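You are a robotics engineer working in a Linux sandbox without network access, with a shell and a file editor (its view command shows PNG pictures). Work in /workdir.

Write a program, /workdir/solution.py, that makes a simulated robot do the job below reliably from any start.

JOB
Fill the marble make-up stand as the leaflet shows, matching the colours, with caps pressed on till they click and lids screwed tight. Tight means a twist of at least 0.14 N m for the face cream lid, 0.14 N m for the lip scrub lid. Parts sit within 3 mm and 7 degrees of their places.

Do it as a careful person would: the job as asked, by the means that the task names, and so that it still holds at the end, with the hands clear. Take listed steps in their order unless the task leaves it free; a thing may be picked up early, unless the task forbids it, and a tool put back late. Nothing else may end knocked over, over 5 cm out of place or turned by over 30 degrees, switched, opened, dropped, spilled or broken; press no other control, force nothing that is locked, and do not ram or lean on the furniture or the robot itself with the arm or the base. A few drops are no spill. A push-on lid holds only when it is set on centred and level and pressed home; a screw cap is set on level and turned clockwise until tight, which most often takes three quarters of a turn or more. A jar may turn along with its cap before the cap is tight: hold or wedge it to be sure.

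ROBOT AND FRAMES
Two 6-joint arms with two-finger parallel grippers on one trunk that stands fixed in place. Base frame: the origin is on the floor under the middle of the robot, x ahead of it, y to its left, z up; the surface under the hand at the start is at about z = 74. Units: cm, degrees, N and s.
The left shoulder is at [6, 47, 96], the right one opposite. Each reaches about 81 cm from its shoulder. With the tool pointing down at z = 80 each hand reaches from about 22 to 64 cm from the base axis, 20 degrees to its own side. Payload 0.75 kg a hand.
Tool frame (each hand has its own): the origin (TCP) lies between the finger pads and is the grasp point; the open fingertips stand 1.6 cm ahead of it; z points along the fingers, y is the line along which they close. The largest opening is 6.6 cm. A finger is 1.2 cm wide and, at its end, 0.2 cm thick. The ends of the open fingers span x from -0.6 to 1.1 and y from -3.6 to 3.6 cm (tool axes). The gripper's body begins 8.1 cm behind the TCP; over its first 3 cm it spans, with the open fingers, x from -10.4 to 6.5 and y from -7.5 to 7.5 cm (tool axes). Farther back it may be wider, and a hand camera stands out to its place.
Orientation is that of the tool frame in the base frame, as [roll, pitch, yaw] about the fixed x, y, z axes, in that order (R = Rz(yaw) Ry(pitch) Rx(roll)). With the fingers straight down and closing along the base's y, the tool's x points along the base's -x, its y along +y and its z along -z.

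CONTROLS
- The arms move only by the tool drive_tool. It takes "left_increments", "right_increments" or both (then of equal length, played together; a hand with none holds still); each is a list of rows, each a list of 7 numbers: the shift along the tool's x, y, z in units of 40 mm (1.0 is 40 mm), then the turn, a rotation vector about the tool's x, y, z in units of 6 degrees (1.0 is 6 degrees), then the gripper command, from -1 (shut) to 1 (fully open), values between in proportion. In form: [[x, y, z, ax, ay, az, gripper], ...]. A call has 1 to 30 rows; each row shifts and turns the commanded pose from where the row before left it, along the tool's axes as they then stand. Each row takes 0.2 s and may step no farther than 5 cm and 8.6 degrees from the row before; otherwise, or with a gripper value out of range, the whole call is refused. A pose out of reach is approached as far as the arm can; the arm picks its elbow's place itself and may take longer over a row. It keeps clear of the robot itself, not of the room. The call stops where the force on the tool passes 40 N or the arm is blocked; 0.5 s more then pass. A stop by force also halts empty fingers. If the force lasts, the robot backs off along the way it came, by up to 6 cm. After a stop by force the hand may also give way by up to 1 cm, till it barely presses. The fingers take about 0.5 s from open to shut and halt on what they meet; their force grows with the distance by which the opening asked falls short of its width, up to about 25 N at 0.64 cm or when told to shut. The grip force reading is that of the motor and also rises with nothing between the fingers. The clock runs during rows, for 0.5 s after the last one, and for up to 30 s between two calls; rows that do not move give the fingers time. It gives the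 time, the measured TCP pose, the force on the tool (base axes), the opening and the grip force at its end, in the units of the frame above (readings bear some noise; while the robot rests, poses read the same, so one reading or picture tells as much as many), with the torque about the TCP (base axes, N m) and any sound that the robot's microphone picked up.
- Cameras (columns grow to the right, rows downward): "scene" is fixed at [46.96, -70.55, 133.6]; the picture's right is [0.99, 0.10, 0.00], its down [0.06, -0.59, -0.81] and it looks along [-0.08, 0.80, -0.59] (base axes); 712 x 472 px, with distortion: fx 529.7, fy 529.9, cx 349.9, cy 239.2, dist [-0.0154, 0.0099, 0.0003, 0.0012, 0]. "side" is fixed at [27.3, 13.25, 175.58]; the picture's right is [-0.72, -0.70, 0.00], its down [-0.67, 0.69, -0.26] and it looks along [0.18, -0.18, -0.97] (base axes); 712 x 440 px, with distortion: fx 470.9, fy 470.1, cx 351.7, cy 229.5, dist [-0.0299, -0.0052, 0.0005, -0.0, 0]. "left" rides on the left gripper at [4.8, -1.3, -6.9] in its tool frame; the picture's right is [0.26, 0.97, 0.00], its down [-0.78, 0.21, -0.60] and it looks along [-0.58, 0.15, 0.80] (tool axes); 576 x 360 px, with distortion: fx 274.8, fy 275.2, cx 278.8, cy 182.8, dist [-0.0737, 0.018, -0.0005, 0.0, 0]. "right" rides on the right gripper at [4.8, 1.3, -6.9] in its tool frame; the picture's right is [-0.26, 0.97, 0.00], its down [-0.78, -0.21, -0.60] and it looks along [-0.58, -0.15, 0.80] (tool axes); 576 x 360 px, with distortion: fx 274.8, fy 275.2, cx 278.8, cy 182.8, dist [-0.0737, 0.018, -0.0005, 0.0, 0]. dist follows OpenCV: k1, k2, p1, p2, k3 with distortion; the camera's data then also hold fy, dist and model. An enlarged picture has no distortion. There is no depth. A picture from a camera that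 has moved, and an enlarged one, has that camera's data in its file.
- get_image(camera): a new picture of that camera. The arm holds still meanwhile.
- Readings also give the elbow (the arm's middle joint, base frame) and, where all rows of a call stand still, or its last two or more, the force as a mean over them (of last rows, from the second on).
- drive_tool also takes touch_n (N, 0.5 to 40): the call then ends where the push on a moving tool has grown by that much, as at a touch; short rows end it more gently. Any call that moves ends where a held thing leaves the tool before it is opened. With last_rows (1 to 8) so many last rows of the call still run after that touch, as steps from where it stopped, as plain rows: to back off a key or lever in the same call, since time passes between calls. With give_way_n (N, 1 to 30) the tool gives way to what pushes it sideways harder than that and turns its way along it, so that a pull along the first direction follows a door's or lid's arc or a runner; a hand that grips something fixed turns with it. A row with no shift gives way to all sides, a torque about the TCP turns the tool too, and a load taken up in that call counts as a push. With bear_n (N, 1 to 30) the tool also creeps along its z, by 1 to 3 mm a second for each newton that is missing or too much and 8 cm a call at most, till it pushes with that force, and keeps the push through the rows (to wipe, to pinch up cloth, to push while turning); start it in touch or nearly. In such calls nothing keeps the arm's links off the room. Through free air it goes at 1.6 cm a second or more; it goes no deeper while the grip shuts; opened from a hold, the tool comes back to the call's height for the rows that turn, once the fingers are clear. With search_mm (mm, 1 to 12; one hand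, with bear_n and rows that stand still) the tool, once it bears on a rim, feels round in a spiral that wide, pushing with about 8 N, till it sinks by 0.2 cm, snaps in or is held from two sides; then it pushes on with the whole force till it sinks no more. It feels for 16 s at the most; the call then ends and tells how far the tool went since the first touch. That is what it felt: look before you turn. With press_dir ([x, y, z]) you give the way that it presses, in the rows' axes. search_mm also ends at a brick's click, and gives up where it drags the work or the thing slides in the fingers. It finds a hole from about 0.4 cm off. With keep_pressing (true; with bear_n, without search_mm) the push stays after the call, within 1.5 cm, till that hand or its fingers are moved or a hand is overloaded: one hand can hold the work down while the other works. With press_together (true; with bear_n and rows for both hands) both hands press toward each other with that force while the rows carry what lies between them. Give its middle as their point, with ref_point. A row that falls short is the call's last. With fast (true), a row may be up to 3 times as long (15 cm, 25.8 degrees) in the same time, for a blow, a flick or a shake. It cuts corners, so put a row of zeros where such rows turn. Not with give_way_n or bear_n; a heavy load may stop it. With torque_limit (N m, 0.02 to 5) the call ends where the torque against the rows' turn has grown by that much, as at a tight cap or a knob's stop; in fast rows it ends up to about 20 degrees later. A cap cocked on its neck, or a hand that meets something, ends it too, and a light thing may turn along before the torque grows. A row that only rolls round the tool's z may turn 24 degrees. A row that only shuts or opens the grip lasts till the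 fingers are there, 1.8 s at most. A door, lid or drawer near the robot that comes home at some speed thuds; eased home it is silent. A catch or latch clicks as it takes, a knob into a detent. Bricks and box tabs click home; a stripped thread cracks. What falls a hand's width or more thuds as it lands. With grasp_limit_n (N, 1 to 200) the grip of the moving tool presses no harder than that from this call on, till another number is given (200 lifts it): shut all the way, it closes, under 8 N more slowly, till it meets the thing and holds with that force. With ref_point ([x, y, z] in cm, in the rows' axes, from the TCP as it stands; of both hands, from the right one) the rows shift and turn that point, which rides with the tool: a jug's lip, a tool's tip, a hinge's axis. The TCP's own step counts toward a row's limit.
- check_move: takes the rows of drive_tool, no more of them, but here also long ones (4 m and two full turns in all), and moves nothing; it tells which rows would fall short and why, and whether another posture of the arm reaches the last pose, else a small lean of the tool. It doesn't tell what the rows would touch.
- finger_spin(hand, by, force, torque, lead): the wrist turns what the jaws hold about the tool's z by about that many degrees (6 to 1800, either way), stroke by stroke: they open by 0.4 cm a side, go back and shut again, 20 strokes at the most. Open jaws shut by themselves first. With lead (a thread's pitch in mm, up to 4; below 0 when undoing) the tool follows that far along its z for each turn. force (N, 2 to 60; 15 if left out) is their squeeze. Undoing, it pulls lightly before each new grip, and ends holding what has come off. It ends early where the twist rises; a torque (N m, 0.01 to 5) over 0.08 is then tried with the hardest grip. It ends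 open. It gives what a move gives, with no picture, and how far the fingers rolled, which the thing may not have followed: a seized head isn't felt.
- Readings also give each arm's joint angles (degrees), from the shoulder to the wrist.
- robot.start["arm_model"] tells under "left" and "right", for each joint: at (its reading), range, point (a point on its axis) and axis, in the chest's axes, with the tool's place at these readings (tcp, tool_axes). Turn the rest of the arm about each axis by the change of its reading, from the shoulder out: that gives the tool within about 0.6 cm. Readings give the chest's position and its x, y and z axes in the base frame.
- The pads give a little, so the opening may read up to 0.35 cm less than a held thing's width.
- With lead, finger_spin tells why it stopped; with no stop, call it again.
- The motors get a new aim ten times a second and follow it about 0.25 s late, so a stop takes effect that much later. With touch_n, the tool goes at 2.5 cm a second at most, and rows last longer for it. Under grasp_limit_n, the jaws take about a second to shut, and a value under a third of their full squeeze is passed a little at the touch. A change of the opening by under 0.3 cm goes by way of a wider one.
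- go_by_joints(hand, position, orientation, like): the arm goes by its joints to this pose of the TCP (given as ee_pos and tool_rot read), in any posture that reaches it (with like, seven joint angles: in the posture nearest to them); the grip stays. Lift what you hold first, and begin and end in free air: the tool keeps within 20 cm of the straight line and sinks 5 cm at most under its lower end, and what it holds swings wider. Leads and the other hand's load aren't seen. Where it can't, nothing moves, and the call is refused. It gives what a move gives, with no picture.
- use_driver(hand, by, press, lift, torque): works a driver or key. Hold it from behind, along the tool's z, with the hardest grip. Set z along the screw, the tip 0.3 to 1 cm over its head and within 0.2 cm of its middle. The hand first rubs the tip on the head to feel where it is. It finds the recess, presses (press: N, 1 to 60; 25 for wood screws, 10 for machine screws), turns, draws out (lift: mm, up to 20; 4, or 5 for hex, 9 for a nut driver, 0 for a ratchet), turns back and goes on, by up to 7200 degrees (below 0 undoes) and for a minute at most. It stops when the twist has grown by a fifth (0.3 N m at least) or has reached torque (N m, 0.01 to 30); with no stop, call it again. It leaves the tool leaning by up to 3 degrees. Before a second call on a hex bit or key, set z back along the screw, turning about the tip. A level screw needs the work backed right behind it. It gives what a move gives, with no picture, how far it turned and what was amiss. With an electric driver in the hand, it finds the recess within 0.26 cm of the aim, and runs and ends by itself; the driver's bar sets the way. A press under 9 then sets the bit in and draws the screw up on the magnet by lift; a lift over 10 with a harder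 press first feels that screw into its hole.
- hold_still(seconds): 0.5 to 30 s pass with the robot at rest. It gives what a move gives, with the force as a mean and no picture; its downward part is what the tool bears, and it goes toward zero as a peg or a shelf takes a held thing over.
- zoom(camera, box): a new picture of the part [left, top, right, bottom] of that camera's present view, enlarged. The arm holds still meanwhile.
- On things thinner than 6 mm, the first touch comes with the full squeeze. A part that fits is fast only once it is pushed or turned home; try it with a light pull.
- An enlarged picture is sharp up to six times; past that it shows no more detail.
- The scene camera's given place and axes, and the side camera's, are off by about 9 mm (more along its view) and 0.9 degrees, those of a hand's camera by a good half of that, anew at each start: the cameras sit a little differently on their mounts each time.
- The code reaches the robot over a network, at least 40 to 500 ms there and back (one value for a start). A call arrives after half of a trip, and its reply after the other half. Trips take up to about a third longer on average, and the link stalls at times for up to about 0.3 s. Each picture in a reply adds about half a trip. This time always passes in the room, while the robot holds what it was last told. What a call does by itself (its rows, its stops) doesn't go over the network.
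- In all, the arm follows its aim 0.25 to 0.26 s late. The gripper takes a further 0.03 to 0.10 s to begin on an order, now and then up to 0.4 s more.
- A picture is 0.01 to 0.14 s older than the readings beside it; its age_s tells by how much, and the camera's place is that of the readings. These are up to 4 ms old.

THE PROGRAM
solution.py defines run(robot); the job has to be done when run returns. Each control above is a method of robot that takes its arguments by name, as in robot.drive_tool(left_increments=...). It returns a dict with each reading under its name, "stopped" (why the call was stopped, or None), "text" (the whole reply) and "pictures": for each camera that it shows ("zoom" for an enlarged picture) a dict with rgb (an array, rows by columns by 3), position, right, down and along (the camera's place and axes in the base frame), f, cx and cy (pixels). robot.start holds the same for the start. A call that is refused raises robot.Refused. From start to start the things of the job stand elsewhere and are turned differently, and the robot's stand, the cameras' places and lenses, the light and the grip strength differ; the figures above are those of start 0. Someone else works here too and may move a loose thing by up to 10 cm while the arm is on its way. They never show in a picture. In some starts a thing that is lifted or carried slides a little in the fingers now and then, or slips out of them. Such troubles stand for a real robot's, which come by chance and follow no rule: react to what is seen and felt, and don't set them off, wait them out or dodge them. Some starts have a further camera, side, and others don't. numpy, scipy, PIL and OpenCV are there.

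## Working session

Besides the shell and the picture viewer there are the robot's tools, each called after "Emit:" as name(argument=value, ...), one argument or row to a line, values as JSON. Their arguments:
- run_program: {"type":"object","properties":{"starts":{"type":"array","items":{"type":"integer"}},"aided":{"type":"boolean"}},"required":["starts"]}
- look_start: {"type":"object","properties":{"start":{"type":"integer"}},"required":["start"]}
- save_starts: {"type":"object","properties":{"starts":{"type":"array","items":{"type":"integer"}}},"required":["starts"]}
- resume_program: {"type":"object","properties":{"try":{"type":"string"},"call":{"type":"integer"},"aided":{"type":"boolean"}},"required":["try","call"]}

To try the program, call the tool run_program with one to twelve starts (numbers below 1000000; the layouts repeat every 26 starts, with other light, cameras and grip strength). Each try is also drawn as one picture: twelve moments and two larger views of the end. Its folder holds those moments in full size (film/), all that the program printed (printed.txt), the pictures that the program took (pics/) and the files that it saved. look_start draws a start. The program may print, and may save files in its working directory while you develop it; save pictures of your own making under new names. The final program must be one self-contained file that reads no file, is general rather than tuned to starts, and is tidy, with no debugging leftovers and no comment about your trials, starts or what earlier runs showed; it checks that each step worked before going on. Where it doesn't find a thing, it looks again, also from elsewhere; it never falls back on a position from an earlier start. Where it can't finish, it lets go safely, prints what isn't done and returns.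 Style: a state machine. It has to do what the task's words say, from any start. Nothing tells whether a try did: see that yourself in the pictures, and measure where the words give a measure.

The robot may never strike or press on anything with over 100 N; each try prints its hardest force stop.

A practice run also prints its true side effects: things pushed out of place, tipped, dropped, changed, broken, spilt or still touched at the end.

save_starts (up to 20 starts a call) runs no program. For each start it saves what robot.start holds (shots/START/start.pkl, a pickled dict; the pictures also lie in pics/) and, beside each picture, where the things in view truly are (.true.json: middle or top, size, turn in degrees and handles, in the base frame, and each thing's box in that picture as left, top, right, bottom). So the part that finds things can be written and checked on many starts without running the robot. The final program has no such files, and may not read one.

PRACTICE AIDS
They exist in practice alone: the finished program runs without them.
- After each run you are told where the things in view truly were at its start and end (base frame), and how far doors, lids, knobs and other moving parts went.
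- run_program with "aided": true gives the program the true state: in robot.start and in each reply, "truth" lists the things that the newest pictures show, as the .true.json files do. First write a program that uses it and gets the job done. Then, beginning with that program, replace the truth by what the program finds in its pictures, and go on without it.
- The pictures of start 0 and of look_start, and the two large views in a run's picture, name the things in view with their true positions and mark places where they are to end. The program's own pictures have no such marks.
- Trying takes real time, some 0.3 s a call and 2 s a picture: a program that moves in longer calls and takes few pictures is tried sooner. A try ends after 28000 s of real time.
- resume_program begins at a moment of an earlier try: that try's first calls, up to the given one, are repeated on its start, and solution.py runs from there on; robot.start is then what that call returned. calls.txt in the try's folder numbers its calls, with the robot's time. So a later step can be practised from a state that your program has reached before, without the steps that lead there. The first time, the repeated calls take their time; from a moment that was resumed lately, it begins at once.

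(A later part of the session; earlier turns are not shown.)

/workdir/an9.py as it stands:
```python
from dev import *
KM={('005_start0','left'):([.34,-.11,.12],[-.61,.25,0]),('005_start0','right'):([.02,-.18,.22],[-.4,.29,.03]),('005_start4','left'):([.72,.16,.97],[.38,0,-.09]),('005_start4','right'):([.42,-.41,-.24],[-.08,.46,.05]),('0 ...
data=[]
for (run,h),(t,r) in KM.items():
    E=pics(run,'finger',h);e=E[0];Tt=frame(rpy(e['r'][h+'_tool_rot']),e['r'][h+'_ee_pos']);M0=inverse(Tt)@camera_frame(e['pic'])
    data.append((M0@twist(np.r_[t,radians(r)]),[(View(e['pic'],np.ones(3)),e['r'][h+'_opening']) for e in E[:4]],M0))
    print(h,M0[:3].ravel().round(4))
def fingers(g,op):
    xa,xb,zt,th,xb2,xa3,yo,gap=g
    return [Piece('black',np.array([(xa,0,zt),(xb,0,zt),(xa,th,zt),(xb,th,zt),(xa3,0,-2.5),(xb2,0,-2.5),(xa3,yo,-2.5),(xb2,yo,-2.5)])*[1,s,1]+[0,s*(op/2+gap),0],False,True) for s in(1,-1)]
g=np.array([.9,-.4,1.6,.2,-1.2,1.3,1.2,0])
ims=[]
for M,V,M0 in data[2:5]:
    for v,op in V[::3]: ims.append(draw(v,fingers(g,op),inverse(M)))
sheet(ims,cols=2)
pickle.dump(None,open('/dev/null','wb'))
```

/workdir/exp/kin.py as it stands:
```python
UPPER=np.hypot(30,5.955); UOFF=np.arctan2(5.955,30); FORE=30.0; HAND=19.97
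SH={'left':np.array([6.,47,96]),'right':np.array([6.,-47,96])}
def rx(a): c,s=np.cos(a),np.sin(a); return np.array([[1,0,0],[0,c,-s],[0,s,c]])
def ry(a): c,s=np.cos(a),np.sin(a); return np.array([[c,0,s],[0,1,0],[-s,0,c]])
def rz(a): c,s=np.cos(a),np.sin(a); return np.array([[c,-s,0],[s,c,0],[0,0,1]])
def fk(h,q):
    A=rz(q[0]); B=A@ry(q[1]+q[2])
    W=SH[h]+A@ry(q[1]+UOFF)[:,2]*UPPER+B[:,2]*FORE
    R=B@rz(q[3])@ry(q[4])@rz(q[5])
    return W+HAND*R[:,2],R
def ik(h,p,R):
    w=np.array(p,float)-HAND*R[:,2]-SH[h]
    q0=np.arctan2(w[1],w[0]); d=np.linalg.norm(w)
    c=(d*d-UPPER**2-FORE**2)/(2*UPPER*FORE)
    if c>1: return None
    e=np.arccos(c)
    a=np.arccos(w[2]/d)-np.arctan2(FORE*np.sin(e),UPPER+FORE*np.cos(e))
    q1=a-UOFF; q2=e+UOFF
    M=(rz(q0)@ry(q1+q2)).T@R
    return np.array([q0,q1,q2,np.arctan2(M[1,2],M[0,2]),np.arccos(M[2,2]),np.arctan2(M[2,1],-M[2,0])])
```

```bash
cd /workdir; ls; ls src exp runs; wc -l src/*.py; cat src/00_head.py src/10_geometry.py src/20_shapes.py
```

```text
an1.py
an10.py
an11.py
an12.py
an2.py
an3.py
an4.py
an5.py
an6.py
an7.py
an8.py
an9.py
cols.pkl
dev.py
exp
fits.pkl
fits2.pkl
lg.py
mont.py
pics
runs
shots
solution.py
src
start0
tab.py
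exp:
base.py
e1.py
e2.py
e3.py
kin.py

runs:
002_start1
003_start1
004_start0
005_start0
005_start4
005_start8
006_start4

src:
00_head.py
10_geometry.py
20_shapes.py
30_vision.py
40_kinematics.py
    9 src/00_head.py
   91 src/10_geometry.py
   59 src/20_shapes.py
  201 src/30_vision.py
   53 src/40_kinematics.py
  413 total
import math
from collections import namedtuple

import cv2
import numpy as np
from numpy import radians
from numpy.linalg import norm
from scipy.optimize import least_squares
from scipy.spatial.transform import Rotation


# ------------------------------------------------------------------ geometry

UP = np.array([0.0, 0.0, 1.0])


def rot_x(a):
    c, s = np.cos(a), np.sin(a)
    return np.array([[1, 0, 0], [0, c, -s], [0, s, c]])


def rot_y(a):
    c, s = np.cos(a), np.sin(a)
    return np.array([[c, 0, s], [0, 1, 0], [-s, 0, c]])


def rot_z(a):
    c, s = np.cos(a), np.sin(a)
    return np.array([[c, -s, 0], [s, c, 0], [0, 0, 1]])


def rot_vec(v):
    return cv2.Rodrigues(np.asarray(v, float))[0]


def vec_rot(R):
    return Rotation.from_matrix(R).as_rotvec()


def frame(R=None, p=(0, 0, 0)):
    T = np.eye(4)
    if R is not None:
        T[:3, :3] = R
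    T[:3, 3] = p
    return T


def twist(v):
    """The frame of a shift v[:3] and a rotation vector v[3:]."""
    return frame(rot_vec(v[3:]), v[:3])


def untwist(T):
    return np.r_[T[:3, 3], vec_rot(T[:3, :3])]


def inverse(T):
    return frame(T[:3, :3].T, -T[:3, :3].T @ T[:3, 3])


def apply(T, points):
    return np.asarray(points, float) @ T[:3, :3].T + T[:3, 3]


def shifted(T, d):
    return frame(T[:3, :3], T[:3, 3] + d)


def turned(T, R, about):
    """The frame T after the rotation R about a point."""
    return frame(R @ T[:3, :3], about + R @ (T[:3, 3] - about))


def between(A, B, share):
    turn = vec_rot(B[:3, :3] @ A[:3, :3].T)
    return frame(rot_vec(turn * share) @ A[:3, :3], A[:3, 3] + (B[:3, 3] - A[:3, 3]) * share)


def align(a, b):
    """The smallest rotation that takes the unit vector a to b."""
    axis = np.cross(a, b)
    size = norm(axis)
    return rot_vec(axis / size * np.arctan2(size, a @ b)) if size > 1e-9 else np.eye(3)


def wrap(a, period=2 * np.pi):
    return (a + period / 2) % period - period / 2


def heading(v):
    return np.arctan2(v[1], v[0])


def lean(T):
    """Degrees between the frame's z and the vertical."""
    return np.degrees(np.arccos(np.clip(T[2, 2], -1, 1)))


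def standing(x, y, z, yaw=0.0):
    return frame(rot_z(yaw), (x, y, z))


# -------------------------------------------------------------------- shapes
# A shape is a list of convex pieces, each a cloud of points in the frame of
# the thing: origin in the middle of its foot, z up. Lengths are in cm.

Piece = namedtuple("Piece", "colour points flat edges")

TABLE_Z = 74.0
STAND_HALF = (13.5, 7.5)
STAND_HEIGHT = 3.0
STICK_COLOURS = ("red", "orange", "pink", "purple", "brown")
POT_COLOURS = ("teal", "yellow")


def lathe(colour, profile, edges=True, flat=False, sides=48):
    a = np.linspace(0, 2 * np.pi, sides, endpoint=False)
    rings = [np.c_[r * np.cos(a), r * np.sin(a), np.full(sides, z)] for r, z in profile]
    return Piece(colour, np.vstack(rings), flat, edges)


def rounded_box(colour, half, height, radius):
    points = []
    for k in range(4):
        corner = rot_z(k * np.pi / 2)
        for a in np.linspace(0, np.pi / 2, 5):
            for b in np.linspace(0, np.pi / 2, 4):
                x, y = half - radius + radius * np.cos(b) * np.array([np.cos(a), np.sin(a)])
                rise = radius * (1 - np.sin(b))
                points += [corner @ [x, y, rise], corner @ [x, y, height - rise]]
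    return Piece(colour, np.array(points), False, True)


def label(colour, u, v, width, depth):
    corners = [(u + i * width / 2, v + j * depth / 2, STAND_HEIGHT) for i in (-1, 1) for j in (-1, 1)]
    return Piece(colour, np.array(corners), True, True)


def shape_of(kind, colour):
    if kind == "lipstick":
        return [lathe(colour, [(0.9, 0), (0.97, 0.03), (1, 0.1), (1, 2.9), (0.97, 2.97), (0.9, 3)]),
                lathe("yellow", [(0.72, 3), (0.72, 5.1)], edges=False),
                lathe(colour, [(0.58, 5.1), (0.55, 5.7), (0.35, 6.2), (0.1, 6.3)], edges=False)]
    if kind == "cap":
        return [lathe(colour, [(1, 0), (1, 3.7), (0.9, 3.8)])]
    if kind == "pot":
        return [rounded_box(colour, 2.1, 2.8, 0.2),
                lathe(colour, [(1.6, 2.8), (1.6, 3.55), (1.45, 3.7)]),
                lathe("grey", [(1.35, 3.7)], flat=True)]
    if kind == "lid":
        return [lathe(colour, [(1.92, 0), (1.92, 1.4), (1.8, 1.5)])]
    return [lathe("black", [(1.0, 0), (1.07, 0.03), (1.1, 0.1), (1.1, 3.8)]),
            lathe("yellow", [(1.15, 3.8), (1.15, 4.9)], edges=False),
            lathe("brown", [(1.05, 4.9), (1.6, 7.0), (1.6, 7.5), (1.2, 7.9), (0.2, 8.1)])]


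LABELS = [label(c, 5.0 * (i - 2), 1.6, 2.6, 1.3) for i, c in enumerate(STICK_COLOURS)]
LABELS += [label(c, u, -6.4, 4.0, 1.0) for c, u in zip(POT_COLOURS, (-7.5, 7.5))]
STAND_TOP = label("grey", 0, 0, 2 * STAND_HALF[0], 2 * STAND_HALF[1])
```

```bash
cd /workdir; cat src/30_vision.py src/40_kinematics.py dev.py
```

```text
# -------------------------------------------------------------------- vision

# Each colour is a streak in the plane (log r/g, log b/g) of a picture balanced
# on the table: its two ends, its width and its range of brightness.
COLOURS = {
    "table": ((-0.10, 0.07), (-0.19, 0.15), 0.06, 42, 200),
    "grey": ((0.00, 0.00), (0.14, -0.11), 0.055, 52, 400),
    "black": ((-0.15, 0.12), (0.08, -0.05), 0.07, 1, 40),
    "teal": ((-0.50, 0.00), (-1.80, -0.07), 0.10, 22, 220),
    "purple": ((0.15, 0.42), (0.70, 0.92), 0.11, 22, 170),
    "pink": ((0.36, 0.12), (0.62, 0.18), 0.08, 62, 400),
    "red": ((0.90, 0.06), (2.00, 0.22), 0.13, 35, 250),
    "orange": ((0.63, -0.45), (0.80, -1.10), 0.09, 58, 400),
    "brown": ((0.23, -0.09), (0.46, -0.36), 0.07, 22, 100),
    "yellow": ((0.10, -0.42), (0.24, -1.90), 0.10, 35, 400),
}
TABLE_RGB = np.array([80.0, 92.0, 104.0])


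def table_gain(rgb, former):
    """The gain that gives the blue table its usual colour."""
    gain = former
    for _ in range(2):
        x = rgb[::3, ::3].reshape(-1, 3) * gain
        r, g, b = x.T
        blue = (b > 1.13 * r) & (g > 1.04 * r) & (b > 1.04 * g) & (b > 55) & (g < 1.5 * r)
        if blue.mean() < 0.06:
            break
        gain = gain * TABLE_RGB / np.median(x[blue], axis=0)
    return gain


def colour_maps(rgb):
    logs = np.log(rgb + 8)
    a, b = logs[..., 0] - logs[..., 1], logs[..., 2] - logs[..., 1]
    value = logs.max(axis=2)
    odds = {}
    for name, ((a0, b0), (a1, b1), width, low, high) in COLOURS.items():
        da, db = a1 - a0, b1 - b0
        t = np.clip(((a - a0) * da + (b - b0) * db) / (da * da + db * db), 0, 1)
        far = ((a - a0 - t * da) ** 2 + (b - b0 - t * db) ** 2) / width ** 2
        far += ((value - np.clip(value, math.log(low + 8), math.log(high + 8))) / 0.1) ** 2
        odds[name] = (1 + far / 6) ** -4
    total = sum(odds.values())
    return {name: x / total for name, x in odds.items()}


def sample(image, uv):
    uv = np.asarray(uv, np.float32)
    grid = uv.reshape(-1, uv.shape[-2], 2)
    out = cv2.remap(image, grid, None, cv2.INTER_LINEAR, borderMode=cv2.BORDER_REPLICATE)
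    return out.reshape(uv.shape[:-1] + image.shape[2:])


def camera_frame(picture):
    u, _, v = np.linalg.svd(np.c_[picture["right"], picture["down"], picture["along"]])
    return frame(u @ v, picture["position"])


Contour = namedtuple("Contour", "points found normals offered")


class View:
    """A picture without distortion. Poses given to it are in camera axes."""

    def __init__(self, picture, gain):
        rgb = np.asarray(picture["rgb"], np.float32)
        self.gain = table_gain(rgb, gain)
        self.rgb = rgb * self.gain.astype(np.float32)
        self.f = picture["f"]
        self.centre = np.array([picture["cx"], picture["cy"]])
        self.size = np.array(rgb.shape[1::-1])
        self.maps = colour_maps(cv2.GaussianBlur(self.rgb, (0, 0), 0.6))
        self.clear = np.ones(rgb.shape[:2], np.float32)
        self.pose = None

    def project(self, points):
        return points[..., :2] / np.maximum(points[..., 2:], 0.3) * self.f + self.centre

    def rays(self, uv):
        uv = np.atleast_2d(uv)
        return np.c_[(uv - self.centre) / self.f, np.ones(len(uv))]

    def inside(self, uv, margin=0):
        return np.all((uv >= margin) & (uv <= self.size - 1 - margin), axis=-1)

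    def outline(self, points):
        uv = self.project(points)
        return uv, cv2.convexHull(uv.astype(np.float32), returnPoints=False)[:, 0]

    def cover(self, shape, T, grow=0):
        """The pixels that a shape takes up."""
        mask = np.zeros(self.clear.shape, np.uint8)
        for piece in shape:
            points = apply(T, piece.points)
            points = points[points[:, 2] > 0.5]
            if len(points) > 2:
                uv, hull = self.outline(points)
                cv2.fillConvexPoly(mask, np.round(uv[hull] * 8).astype(np.int32), 1, shift=3)
        if grow:
            mask = cv2.dilate(mask, np.ones((2 * grow + 1,) * 2, np.uint8))
        return mask

    def rim(self, shape, T, spacing):
        """For each piece: points of its outline, their pixels and outward normals."""
        outlines = [self.outline(apply(T, piece.points)) for piece in shape]
        for k, (piece, (uv, hull)) in enumerate(zip(shape, outlines)):
            if not piece.edges or apply(T, piece.points)[:, 2].min() < 1:
                continue
            after = np.roll(hull, -1)
            sides = uv[after] - uv[hull]
            lengths = norm(sides, axis=1) + 1e-9
            ends = np.cumsum(lengths)
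            at = np.linspace(0, ends[-1], int(np.clip(ends[-1] / spacing, 8, 160)), endpoint=False)
            i = np.searchsorted(ends, at, side="right")
            t = 1 - (ends[i] - at) / lengths[i]
            points = piece.points[hull[i]] * (1 - t[:, None]) + piece.points[after[i]] * t[:, None]
            pixels = self.project(apply(T, points))
            normals = np.c_[sides[i, 1], -sides[i, 0]] / lengths[i, None]
            normals *= np.sign(np.sum(normals * (pixels - uv[hull].mean(axis=0)), axis=1))[:, None]
            keep = self.inside(pixels, 4)
            if len(hull) <= 4:
                keep &= np.minimum(t, 1 - t) * lengths[i] > 1.5
            for j, (other, (uv2, hull2)) in enumerate(zip(shape, outlines)):
                if j != k and not piece.flat and not other.flat:
                    keep &= depth_in(uv2[hull2], pixels + 2 * normals) < -0.5
            if keep.any():
                yield piece, points[keep], pixels[keep], normals[keep]

    def contour(self, shape, T, reach, clear=None, spacing=3.0):
        """Finds the outline of a shape within reach pixels of where T puts it."""
        clear = self.clear if clear is None else clear
        steps = np.arange(-reach - 3, reach + 4)
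        kernel = np.zeros((len(steps), 2 * reach + 1), np.float32)
        for k in range(2 * reach + 1):
            kernel[k:k + 3, k], kernel[k + 4:k + 7, k] = 1 / 3, -1 / 3
        fine = np.linspace(-2.5, 2.5, 11)
        out, offered = [(np.zeros((0, 3)), np.zeros((0, 2)), np.zeros((0, 2)))], 0
        for piece, points, pixels, normals in self.rim(shape, T, spacing):
            def line(start, s):
                return start[:, None] + s[None, :, None] * normals[:, None]
            drop = sample(self.maps[piece.colour], line(pixels, steps)) @ kernel
            best = np.argmax(drop * (1 - 0.3 * (steps[3:-3] / (reach + 1)) ** 2), axis=1)
            good = drop[np.arange(len(best)), best] > 0.4
            found = pixels + (best - reach)[:, None] * normals
            for _ in range(2):
                colours = sample(self.rgb, line(found, fine))
                jump = colours[:, 0] - colours[:, -1]
                contrast = np.sum(jump ** 2, axis=1) + 1e-6
                share = np.einsum("nsc,nc->ns", colours - colours[:, -1:], jump) / contrast[:, None]
                found = found + ((np.clip(share, 0, 1).sum(axis=1) - 0.5) * 0.5 - 2.5)[:, None] * normals
            free = sample(clear, line(pixels, fine)).min(axis=1) > 0.5
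            good &= free & (contrast > 150) & self.inside(found, 3)
            good &= sample(clear, line(found, fine)).min(axis=1) > 0.5
            offered += free.sum()
            out.append((points[good], found[good], normals[good]))
        return Contour(*(np.vstack(x) for x in zip(*out)), offered)

    def misfit(self, contour, T):
        return np.sum((self.project(apply(T, contour.points)) - contour.found) * contour.normals, axis=1)


def depth_in(polygon, uv):
    """How far the points lie inside a convex polygon; negative outside."""
    sides = np.roll(polygon, -1, axis=0) - polygon
    lengths = norm(sides, axis=1)
    polygon, sides = polygon[lengths > 1e-6], sides[lengths > 1e-6] / lengths[lengths > 1e-6, None]
    if len(polygon) < 3:
        return np.full(len(uv), -np.inf)
    inward = np.c_[-sides[:, 1], sides[:, 0]]
    inward *= np.sign(np.sum(inward * (polygon.mean(axis=0) - polygon), axis=1))[:, None]
    return (uv @ inward.T - np.sum(polygon * inward, axis=1)).min(axis=1)


Fit = namedtuple("Fit", "x cov count share")
EDGE_NOISE = 0.5


def fit_contours(items, sigma, reaches, x=None):
    """Fits parameters, zero within sigma beforehand, to the outlines of shapes.

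    An item is (view, shape, pose in the camera as a function of x, clear mask).
    The fit tells how many outline points agree, and their share of those in view."""
    sigma = np.asarray(sigma, float)
    x = np.zeros(len(sigma)) if x is None else np.array(x, float)
    for reach in reaches:
        contours = [view.contour(shape, pose(x), reach, clear) for view, shape, pose, clear in items]

        def misfit(y):
            return np.concatenate([it[0].misfit(c, it[2](y)) for it, c in zip(items, contours)])
        scale = max(0.4, reach / 4)
        for _ in range(3):
            r = misfit(x)
            J = np.array([(misfit(x + 1e-4 * e) - r) / 1e-4 for e in np.eye(len(x))]).T
            weight = 1 / (1 + (r / scale) ** 2) / max(EDGE_NOISE, scale) ** 2
            info = J.T @ (J * weight[:, None]) + np.diag(sigma ** -2)
            x = x - np.linalg.solve(info, J.T @ (weight * r) + x / sigma ** 2)
    count = int(np.sum(np.abs(misfit(x)) < 1.0))
    return Fit(x, np.linalg.inv(info), count, count / max(1, sum(c.offered for c in contours)))


# ---------------------------------------------------------------- kinematics
# Joints: base yaw, shoulder, elbow, forearm roll, wrist pitch, wrist roll.

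UPPER_ARM, FOREARM, HAND = math.hypot(30, 5.955), 30.0, 19.97
ELBOW_SET = math.atan2(5.955, 30)
JOINT_LOW = radians([-150, -90, 24, -150, 12, -165])
JOINT_HIGH = radians([150, 67, 165, 150, 120, 165])


def forward(shoulder, q):
    turret = rot_z(q[0])
    forearm = turret @ rot_y(q[1] + q[2])
    wrist = shoulder + turret @ rot_y(q[1] + ELBOW_SET)[:, 2] * UPPER_ARM + forearm[:, 2] * FOREARM
    R = forearm @ rot_z(q[3]) @ rot_y(q[4]) @ rot_z(q[5])
    return frame(R, wrist + HAND * R[:, 2])


def backward(shoulder, T):
    """Joint angles for a tool pose; out of reach, the arm comes out straight."""
    w = T[:3, 3] - HAND * T[:3, 2] - shoulder
    span = norm(w)
    bend = math.acos(min(1.0, (span ** 2 - UPPER_ARM ** 2 - FOREARM ** 2) / (2 * UPPER_ARM * FOREARM)))
    upper = math.acos(w[2] / span) - math.atan2(FOREARM * math.sin(bend), UPPER_ARM + FOREARM * math.cos(bend))
    yaw = heading(w)
    M = (rot_z(yaw) @ rot_y(upper + bend)).T @ T[:3, :3]
    return np.array([yaw, upper - ELBOW_SET, bend + ELBOW_SET, math.atan2(M[1, 2], M[0, 2]),
                     math.acos(np.clip(M[2, 2], -1, 1)), math.atan2(M[2, 1], -M[2, 0])])


def gravity_load(q):
    """The weight's torque on each joint, as a share of the largest."""
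    upper, fore = math.sin(q[1] + ELBOW_SET), math.sin(q[1] + q[2])
    wrist = rot_y(q[1] + q[2]) @ rot_z(q[3])
    hand = wrist @ rot_y(q[4])[:, 2]
    return np.array([0, 0.82 * upper + 0.45 * fore + 0.09 * hand[0], 0.9 * fore + 0.18 * hand[0],
                     -fore * hand[1], wrist[1, 1] * hand[0] - wrist[0, 1] * hand[1], 0])


def joint_margin(q):
    """Degrees to the nearest end of the joints' working ranges."""
    return math.degrees(min((q - JOINT_LOW).min(), (JOINT_HIGH - q).min()))


def tool_axes(azimuth, tilt):
    """Fingers that point down, tilted towards an azimuth, and close level."""
    return rot_z(azimuth) @ rot_y(-tilt) @ np.diag([-1.0, 1.0, -1.0])


def read_pose(reply, side):
    R = Rotation.from_euler("xyz", reply[side + "_tool_rot"], degrees=True).as_matrix()
    return frame(R, reply[side + "_ee_pos"])
import glob,pickle,time,json,sys
for _f in sorted(glob.glob('/workdir/src/*.py')): exec(compile(open(_f).read(),_f,'exec'))
np.set_printoptions(precision=2,suppress=True,linewidth=170)
def pics(run,tag=None,cam=None):
    return [e for e in pickle.load(open(f'/workdir/runs/{run}/log.pkl','rb'))['log'] if e['kind']=='pic' and (tag is None or e['tag']==tag) and (cam is None or e['cam']==cam)]
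def sheet(ims,out='a.png',cols=2,scale=1):
    ims=[cv2.resize(np.clip(i,0,255).astype(np.uint8),None,fx=scale,fy=scale,interpolation=cv2.INTER_AREA if scale<1 else cv2.INTER_CUBIC) for i in ims]
    h=max(i.shape[0] for i in ims);w=max(i.shape[1] for i in ims)
    W=np.zeros((h*((len(ims)+cols-1)//cols),w*cols,3),np.uint8)
    for k,i in enumerate(ims): W[k//cols*h:k//cols*h+i.shape[0],k%cols*w:k%cols*w+i.shape[1]]=i
    cv2.imwrite('/workdir/pics/'+out,W[...,::-1])
def rpy(a): return Rotation.from_euler('xyz',a,degrees=True).as_matrix()
def true_pose(e,name):
    t=[t for t in e['truth'] if t['name']==name or (name=='stand' and 'stand' in t['name'])][0]
    return standing(t['centre'][0],t['centre'][1],t['foot_top_z'][0],radians(t['yaw']))
def draw(v,shape,T,im=None,col=(0,255,0)):
    im=np.clip(v.rgb*1.3,0,255).astype(np.uint8).copy() if im is None else im
    for p in shape:
        P=apply(T,p.points)
        if P[:,2].min()<.5: continue
        uv,h=v.outline(P); cv2.polylines(im,[np.round(uv[h]*16).astype(np.int32)],True,col,1,cv2.LINE_AA,4)
    return im
```

```bash
cd /workdir; cat exp/e3.py; cat an8.py; cat an10.py
```

```text
import pickle,time
np.set_printoptions(precision=2,suppress=True,linewidth=170)
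class A:
    def __init__(s,robot,side):
        s.robot,s.side=robot,side; s.sh=np.array([6,47 if side=='left' else -47,96.]); s.r=robot.start
        s.q=backward(s.sh,read_pose(s.r,side)); s.lag=np.zeros(6); s.band=radians([.28,.8,.45,.15,.15,.22]); s.g=1; s.log=[]
    def follow(s,qs,still=1,kappa=1.0,dead=radians(.02),**kw):
        cmd=s.q+s.lag; T=forward(s.sh,cmd); rows=[]; prev=s.q; lag=s.lag.copy()
        for q in qs:
            d=q-prev; mv=np.abs(d)>dead; want=np.sign(d)*s.band*kappa
            lag=np.where(mv&(np.sign(d)*lag<s.band*kappa),want,lag); prev=np.where(mv,q,prev)
            cmd=q+lag; T2=forward(s.sh,cmd); u=untwist(inverse(T)@T2); T=T2
            rows.append([*(u[:3]/4),*(np.degrees(u[3:])/6),s.g])
        rows+=[[0]*6+[s.g]]*still
        for i in range(0,len(rows),30): s.r=s.robot.drive_tool(**{s.side+'_increments':[[float(v) for v in r] for r in rows[i:i+30]]},**kw)
        q0=s.q;l0=s.lag; s.q=backward(s.sh,read_pose(s.r,s.side)); raw=cmd-s.q; s.lag=np.clip(raw,-1.6*s.band,1.6*s.band)
        s.log.append((cmd-q0-l0,s.q-q0,len(qs),s.q))
    def go(s,T,**kw):
        q1=backward(s.sh,T);n=int(max(norm(T[:3,3]-forward(s.sh,s.q)[:3,3])/2,np.degrees(np.abs(q1-s.q)).max()/3))+1
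        s.follow([s.q+(q1-s.q)*(1-np.cos(np.pi*(i+1)/n))/2 for i in range(n)],**kw)
def run(robot):
    rng=np.random.default_rng(0); arms={h:A(robot,h) for h in('left','right')}; out=[]
    for h,sg in(('left',1),('right',-1)): arms[h].go(frame(tool_axes(sg*.4,0),[26,sg*55,102]))
    for h,sg in(('left',1),('right',-1)):
        a=arms[h]
        for k in range(8):
            while True:
                p=np.array([rng.uniform(45,60),rng.uniform(-5,15)*sg,90]);T=frame(tool_axes(heading(p-a.sh)+rng.uniform(-.3,.3),radians(rng.uniform(10,45))),p)
                if joint_margin(backward(a.sh,T))>2 and joint_margin(backward(a.sh,shifted(T,[0,0,6])))>2: break
            a.go(shifted(T,[0,0,6])); E=[]
            for z in (3,1.5,1.0,.6,.3,0,-.3,-.6):
                if z==1.0: T=shifted(T,[*rng.normal(0,.1,2),0])
                G=shifted(T,[0,0,z]); P=forward(a.sh,a.q); n=3 if z>1 else 2
                a.follow([backward(a.sh,between(P,G,(i+1)/n)) for i in range(n)],still=k%2*2)
                E.append(rot_z(a.q[0]).T@(forward(a.sh,a.q)[:3,3]-G[:3,3])*10)
            E=np.array(E);print(h,k,np.degrees(a.q).round(0),'\n r',E[:,0].round(1),'\n t',E[:,1].round(1),'\n z',E[:,2].round(1),np.degrees(a.lag))
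        a.go(frame(tool_axes(sg*.4,0),[26,sg*55,102]))
    a=arms['left'];S=robot.start['pictures']['scene'];shots=[]
    for roll,g in ((0,1),(-45,1),(-90,1),(-90,-.4),(-135,-.4),(-180,-.4)):
        a.g=g;T=frame(tool_axes(radians(-12),radians(80))@rot_z(radians(roll+45)),[58,18,97]);a.go(T,still=3)
        X=apply(T,[0,0,-8])-S['position'];z=X@S['along'];u=np.array([X@S['right'],X@S['down']])/z*S['f']+[S['cx'],S['cy']];w=S['f']*13/z
        shots.append((robot.zoom(camera='scene',box=[u[0]-w*1.4,u[1]-w,u[0]+w*1.4,u[1]+w])['pictures']['zoom'],forward(a.sh,a.q),a.r['left_opening']))
    pickle.dump(({h:x.log for h,x in arms.items()},shots),open('log.pkl','wb'))
from dev import *
exec(open('exp/kin.py').read())
res=pickle.load(open('fits2.pkl','rb'))
def feats(h,q):
    p,R=fk(h,q);A=rz(q[0]);B=A@ry(q[1]+q[2]);W=p-HAND*R[:,2]
    E=SH[h]+A@ry(q[1]+UOFF)[:,2]*UPPER; G=W+9*R[:,2]
    def tq(ax,o,ms): return sum(m*np.cross(c-o,[0,0,-1])@ax for m,c in ms)
    return np.array([0,tq(A[:,1],SH[h],[(.8,(SH[h]+2*E)/3),(.8,(E+W)/2),(.8,G)])/80,tq(A[:,1],E,[(.8,(E+W)/2),(.8,G)])/40,tq(B[:,2],W,[(1,G)])/9,tq((B@rz(q[3]))[:,1],W,[(1,G)])/9,0])
for (run,h),L in res.items():
    L=[l for l in L if l['fit'][2]>50];dat=[]
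    for l in L:
        e=l['e'];r=e['r'];Tt=frame(rpy(r[h+'_tool_rot']),r[h+'_ee_pos']);M=inverse(Tt)@camera_frame(e['pic']);q=ik(h,Tt[:3,3],Tt[:3,:3])
        dat.append((q,M,true_pose(e,'stand'),l['T'],np.linalg.cholesky(np.linalg.inv(l['fit'][1]+np.diag([.01]*3+[.0003]*3)**2)).T,feats(h,q)))
    M0=dat[0][1]
    def resid(x,raw=False):
        o=[]
        for q,M,S,T,W,ft in dat:
            p,R=fk(h,q+x[:6]+x[6:12]*ft);C=frame(R,p+x[12:15])@M0@twist(x[15:21]);Tp=inverse(C)@S
            d=untwist(T@inverse(Tp))
            o.append(np.r_[(apply(T,[0,1.6,3])-apply(Tp,[0,1.6,3]))*10,np.degrees(d[3:])] if raw else W@d)
        return np.array(o) if raw else np.r_[np.concatenate(o),x/sig]
    sig=np.r_[[.03]*6,[.03]*6,.15,.15,.1,[.4]*3,[.01]*3]
    s=least_squares(resid,np.zeros(21));x=s.x;sd=np.sqrt(np.diag(np.linalg.inv(s.jac.T@s.jac)))
    print(run,h,'chi',np.sqrt(np.mean(s.fun**2)).round(2),'rms',np.sqrt((resid(x,True)**2).mean(0)))
    print('  off',np.degrees(x[:6]),'sag',np.degrees(x[7:11]),'base',x[12:15],'mount',x[15:18],np.degrees(x[18:]))
    if run.endswith('0'): print('  sd ',np.degrees(sd[:6]),'sag',np.degrees(sd[7:11]),'base',sd[12:15],'mount',sd[15:18],np.degrees(sd[18:]))
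exec(open('an9.py').read().split('def fingers')[0].replace("print(h,M0[:3].ravel().round(4))","pass"))
ZB=-3.
def fingers(g,op):
    out=[]
    for s,k in((1,g[:9]),(-1,g[9:])):
        xa,xb,zt,th,xb2,xa3,yo,gap,yi=k
        out.append(Piece('black',np.array([(xa,0,zt),(xb,0,zt),(xa,th,zt),(xb,th,zt),(xa3,yi,ZB),(xb2,yi,ZB),(xa3,yo,ZB),(xb2,yo,ZB)])*[1,s,1]+[0,s*(op/2+gap),0],False,True))
    return out
g0=np.array([.8,-.4,1.6,.2,-1.1,1.5,1.8,0,.2]*2);x=np.r_[g0,np.zeros(36)]
for reach in (12,8,5,3,2,2):
    obs=[]
    for i,(M,V,M0) in enumerate(data):
        T=inverse(M@twist(x[18+6*i:24+6*i]))
        for v,op in V:
            for j,p in enumerate(fingers(x[:18],op)):
                c=v.contour([p],T,reach);k=c.points[:,2]>ZB+.3
                W=[]
                for P in c.points[k]:
                    best=None
                    for a in range(8):
                        for b in range(a):
                            d=p.points[b]-p.points[a];t=(P-p.points[a])@d/(d@d);er=norm(p.points[a]+t*d-P)
                            if best is None or er<best[0]: best=(er,a,b,t)
                    w=np.zeros(8);w[best[1]]=1-best[3];w[best[2]]=best[3];W.append(w)
                obs.append((i,v,op,j,np.array(W).reshape(-1,8),c.found[k],c.normals[k]))
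    def res(x,raw=False):
        Ts=[inverse(d[0]@twist(x[18+6*i:24+6*i])) for i,d in enumerate(data)]
        r=np.concatenate([((v.project(apply(Ts[i],W@fingers(x[:18],op)[j].points))-m)*n).sum(1) for i,v,op,j,W,m,n in obs])
        if raw: return r
        s=max(.4,reach/4);r=np.sign(r)*np.sqrt(np.log1p((r/s)**2))
        return np.r_[r,(x[:18]-g0)/.5,(x[:9]-x[9:18])/.02,x[18:]/np.tile([.08,.08,.08,.006,.006,.006],6)]
    x=least_squares(res,x,max_nfev=15).x;r=res(x,True);print(reach,len(r),np.percentile(np.abs(r),[50,90]))
np.set_printoptions(precision=3);print(x[:18].reshape(2,9));print(x[18:].reshape(6,6)*[1,1,1,57,57,57])
for i,d in enumerate(data): print(untwist(inverse(d[2])@d[0]@twist(x[18+6*i:24+6*i]))*[1,1,1,57,57,57])
ims=[]
for i in (2,3):
    M,V,M0=data[i]
    for v,op in V[::3]: ims.append(draw(v,fingers(x[:18],op),inverse(M@twist(x[18+6*i:24+6*i]))))
sheet(ims,cols=2)
```

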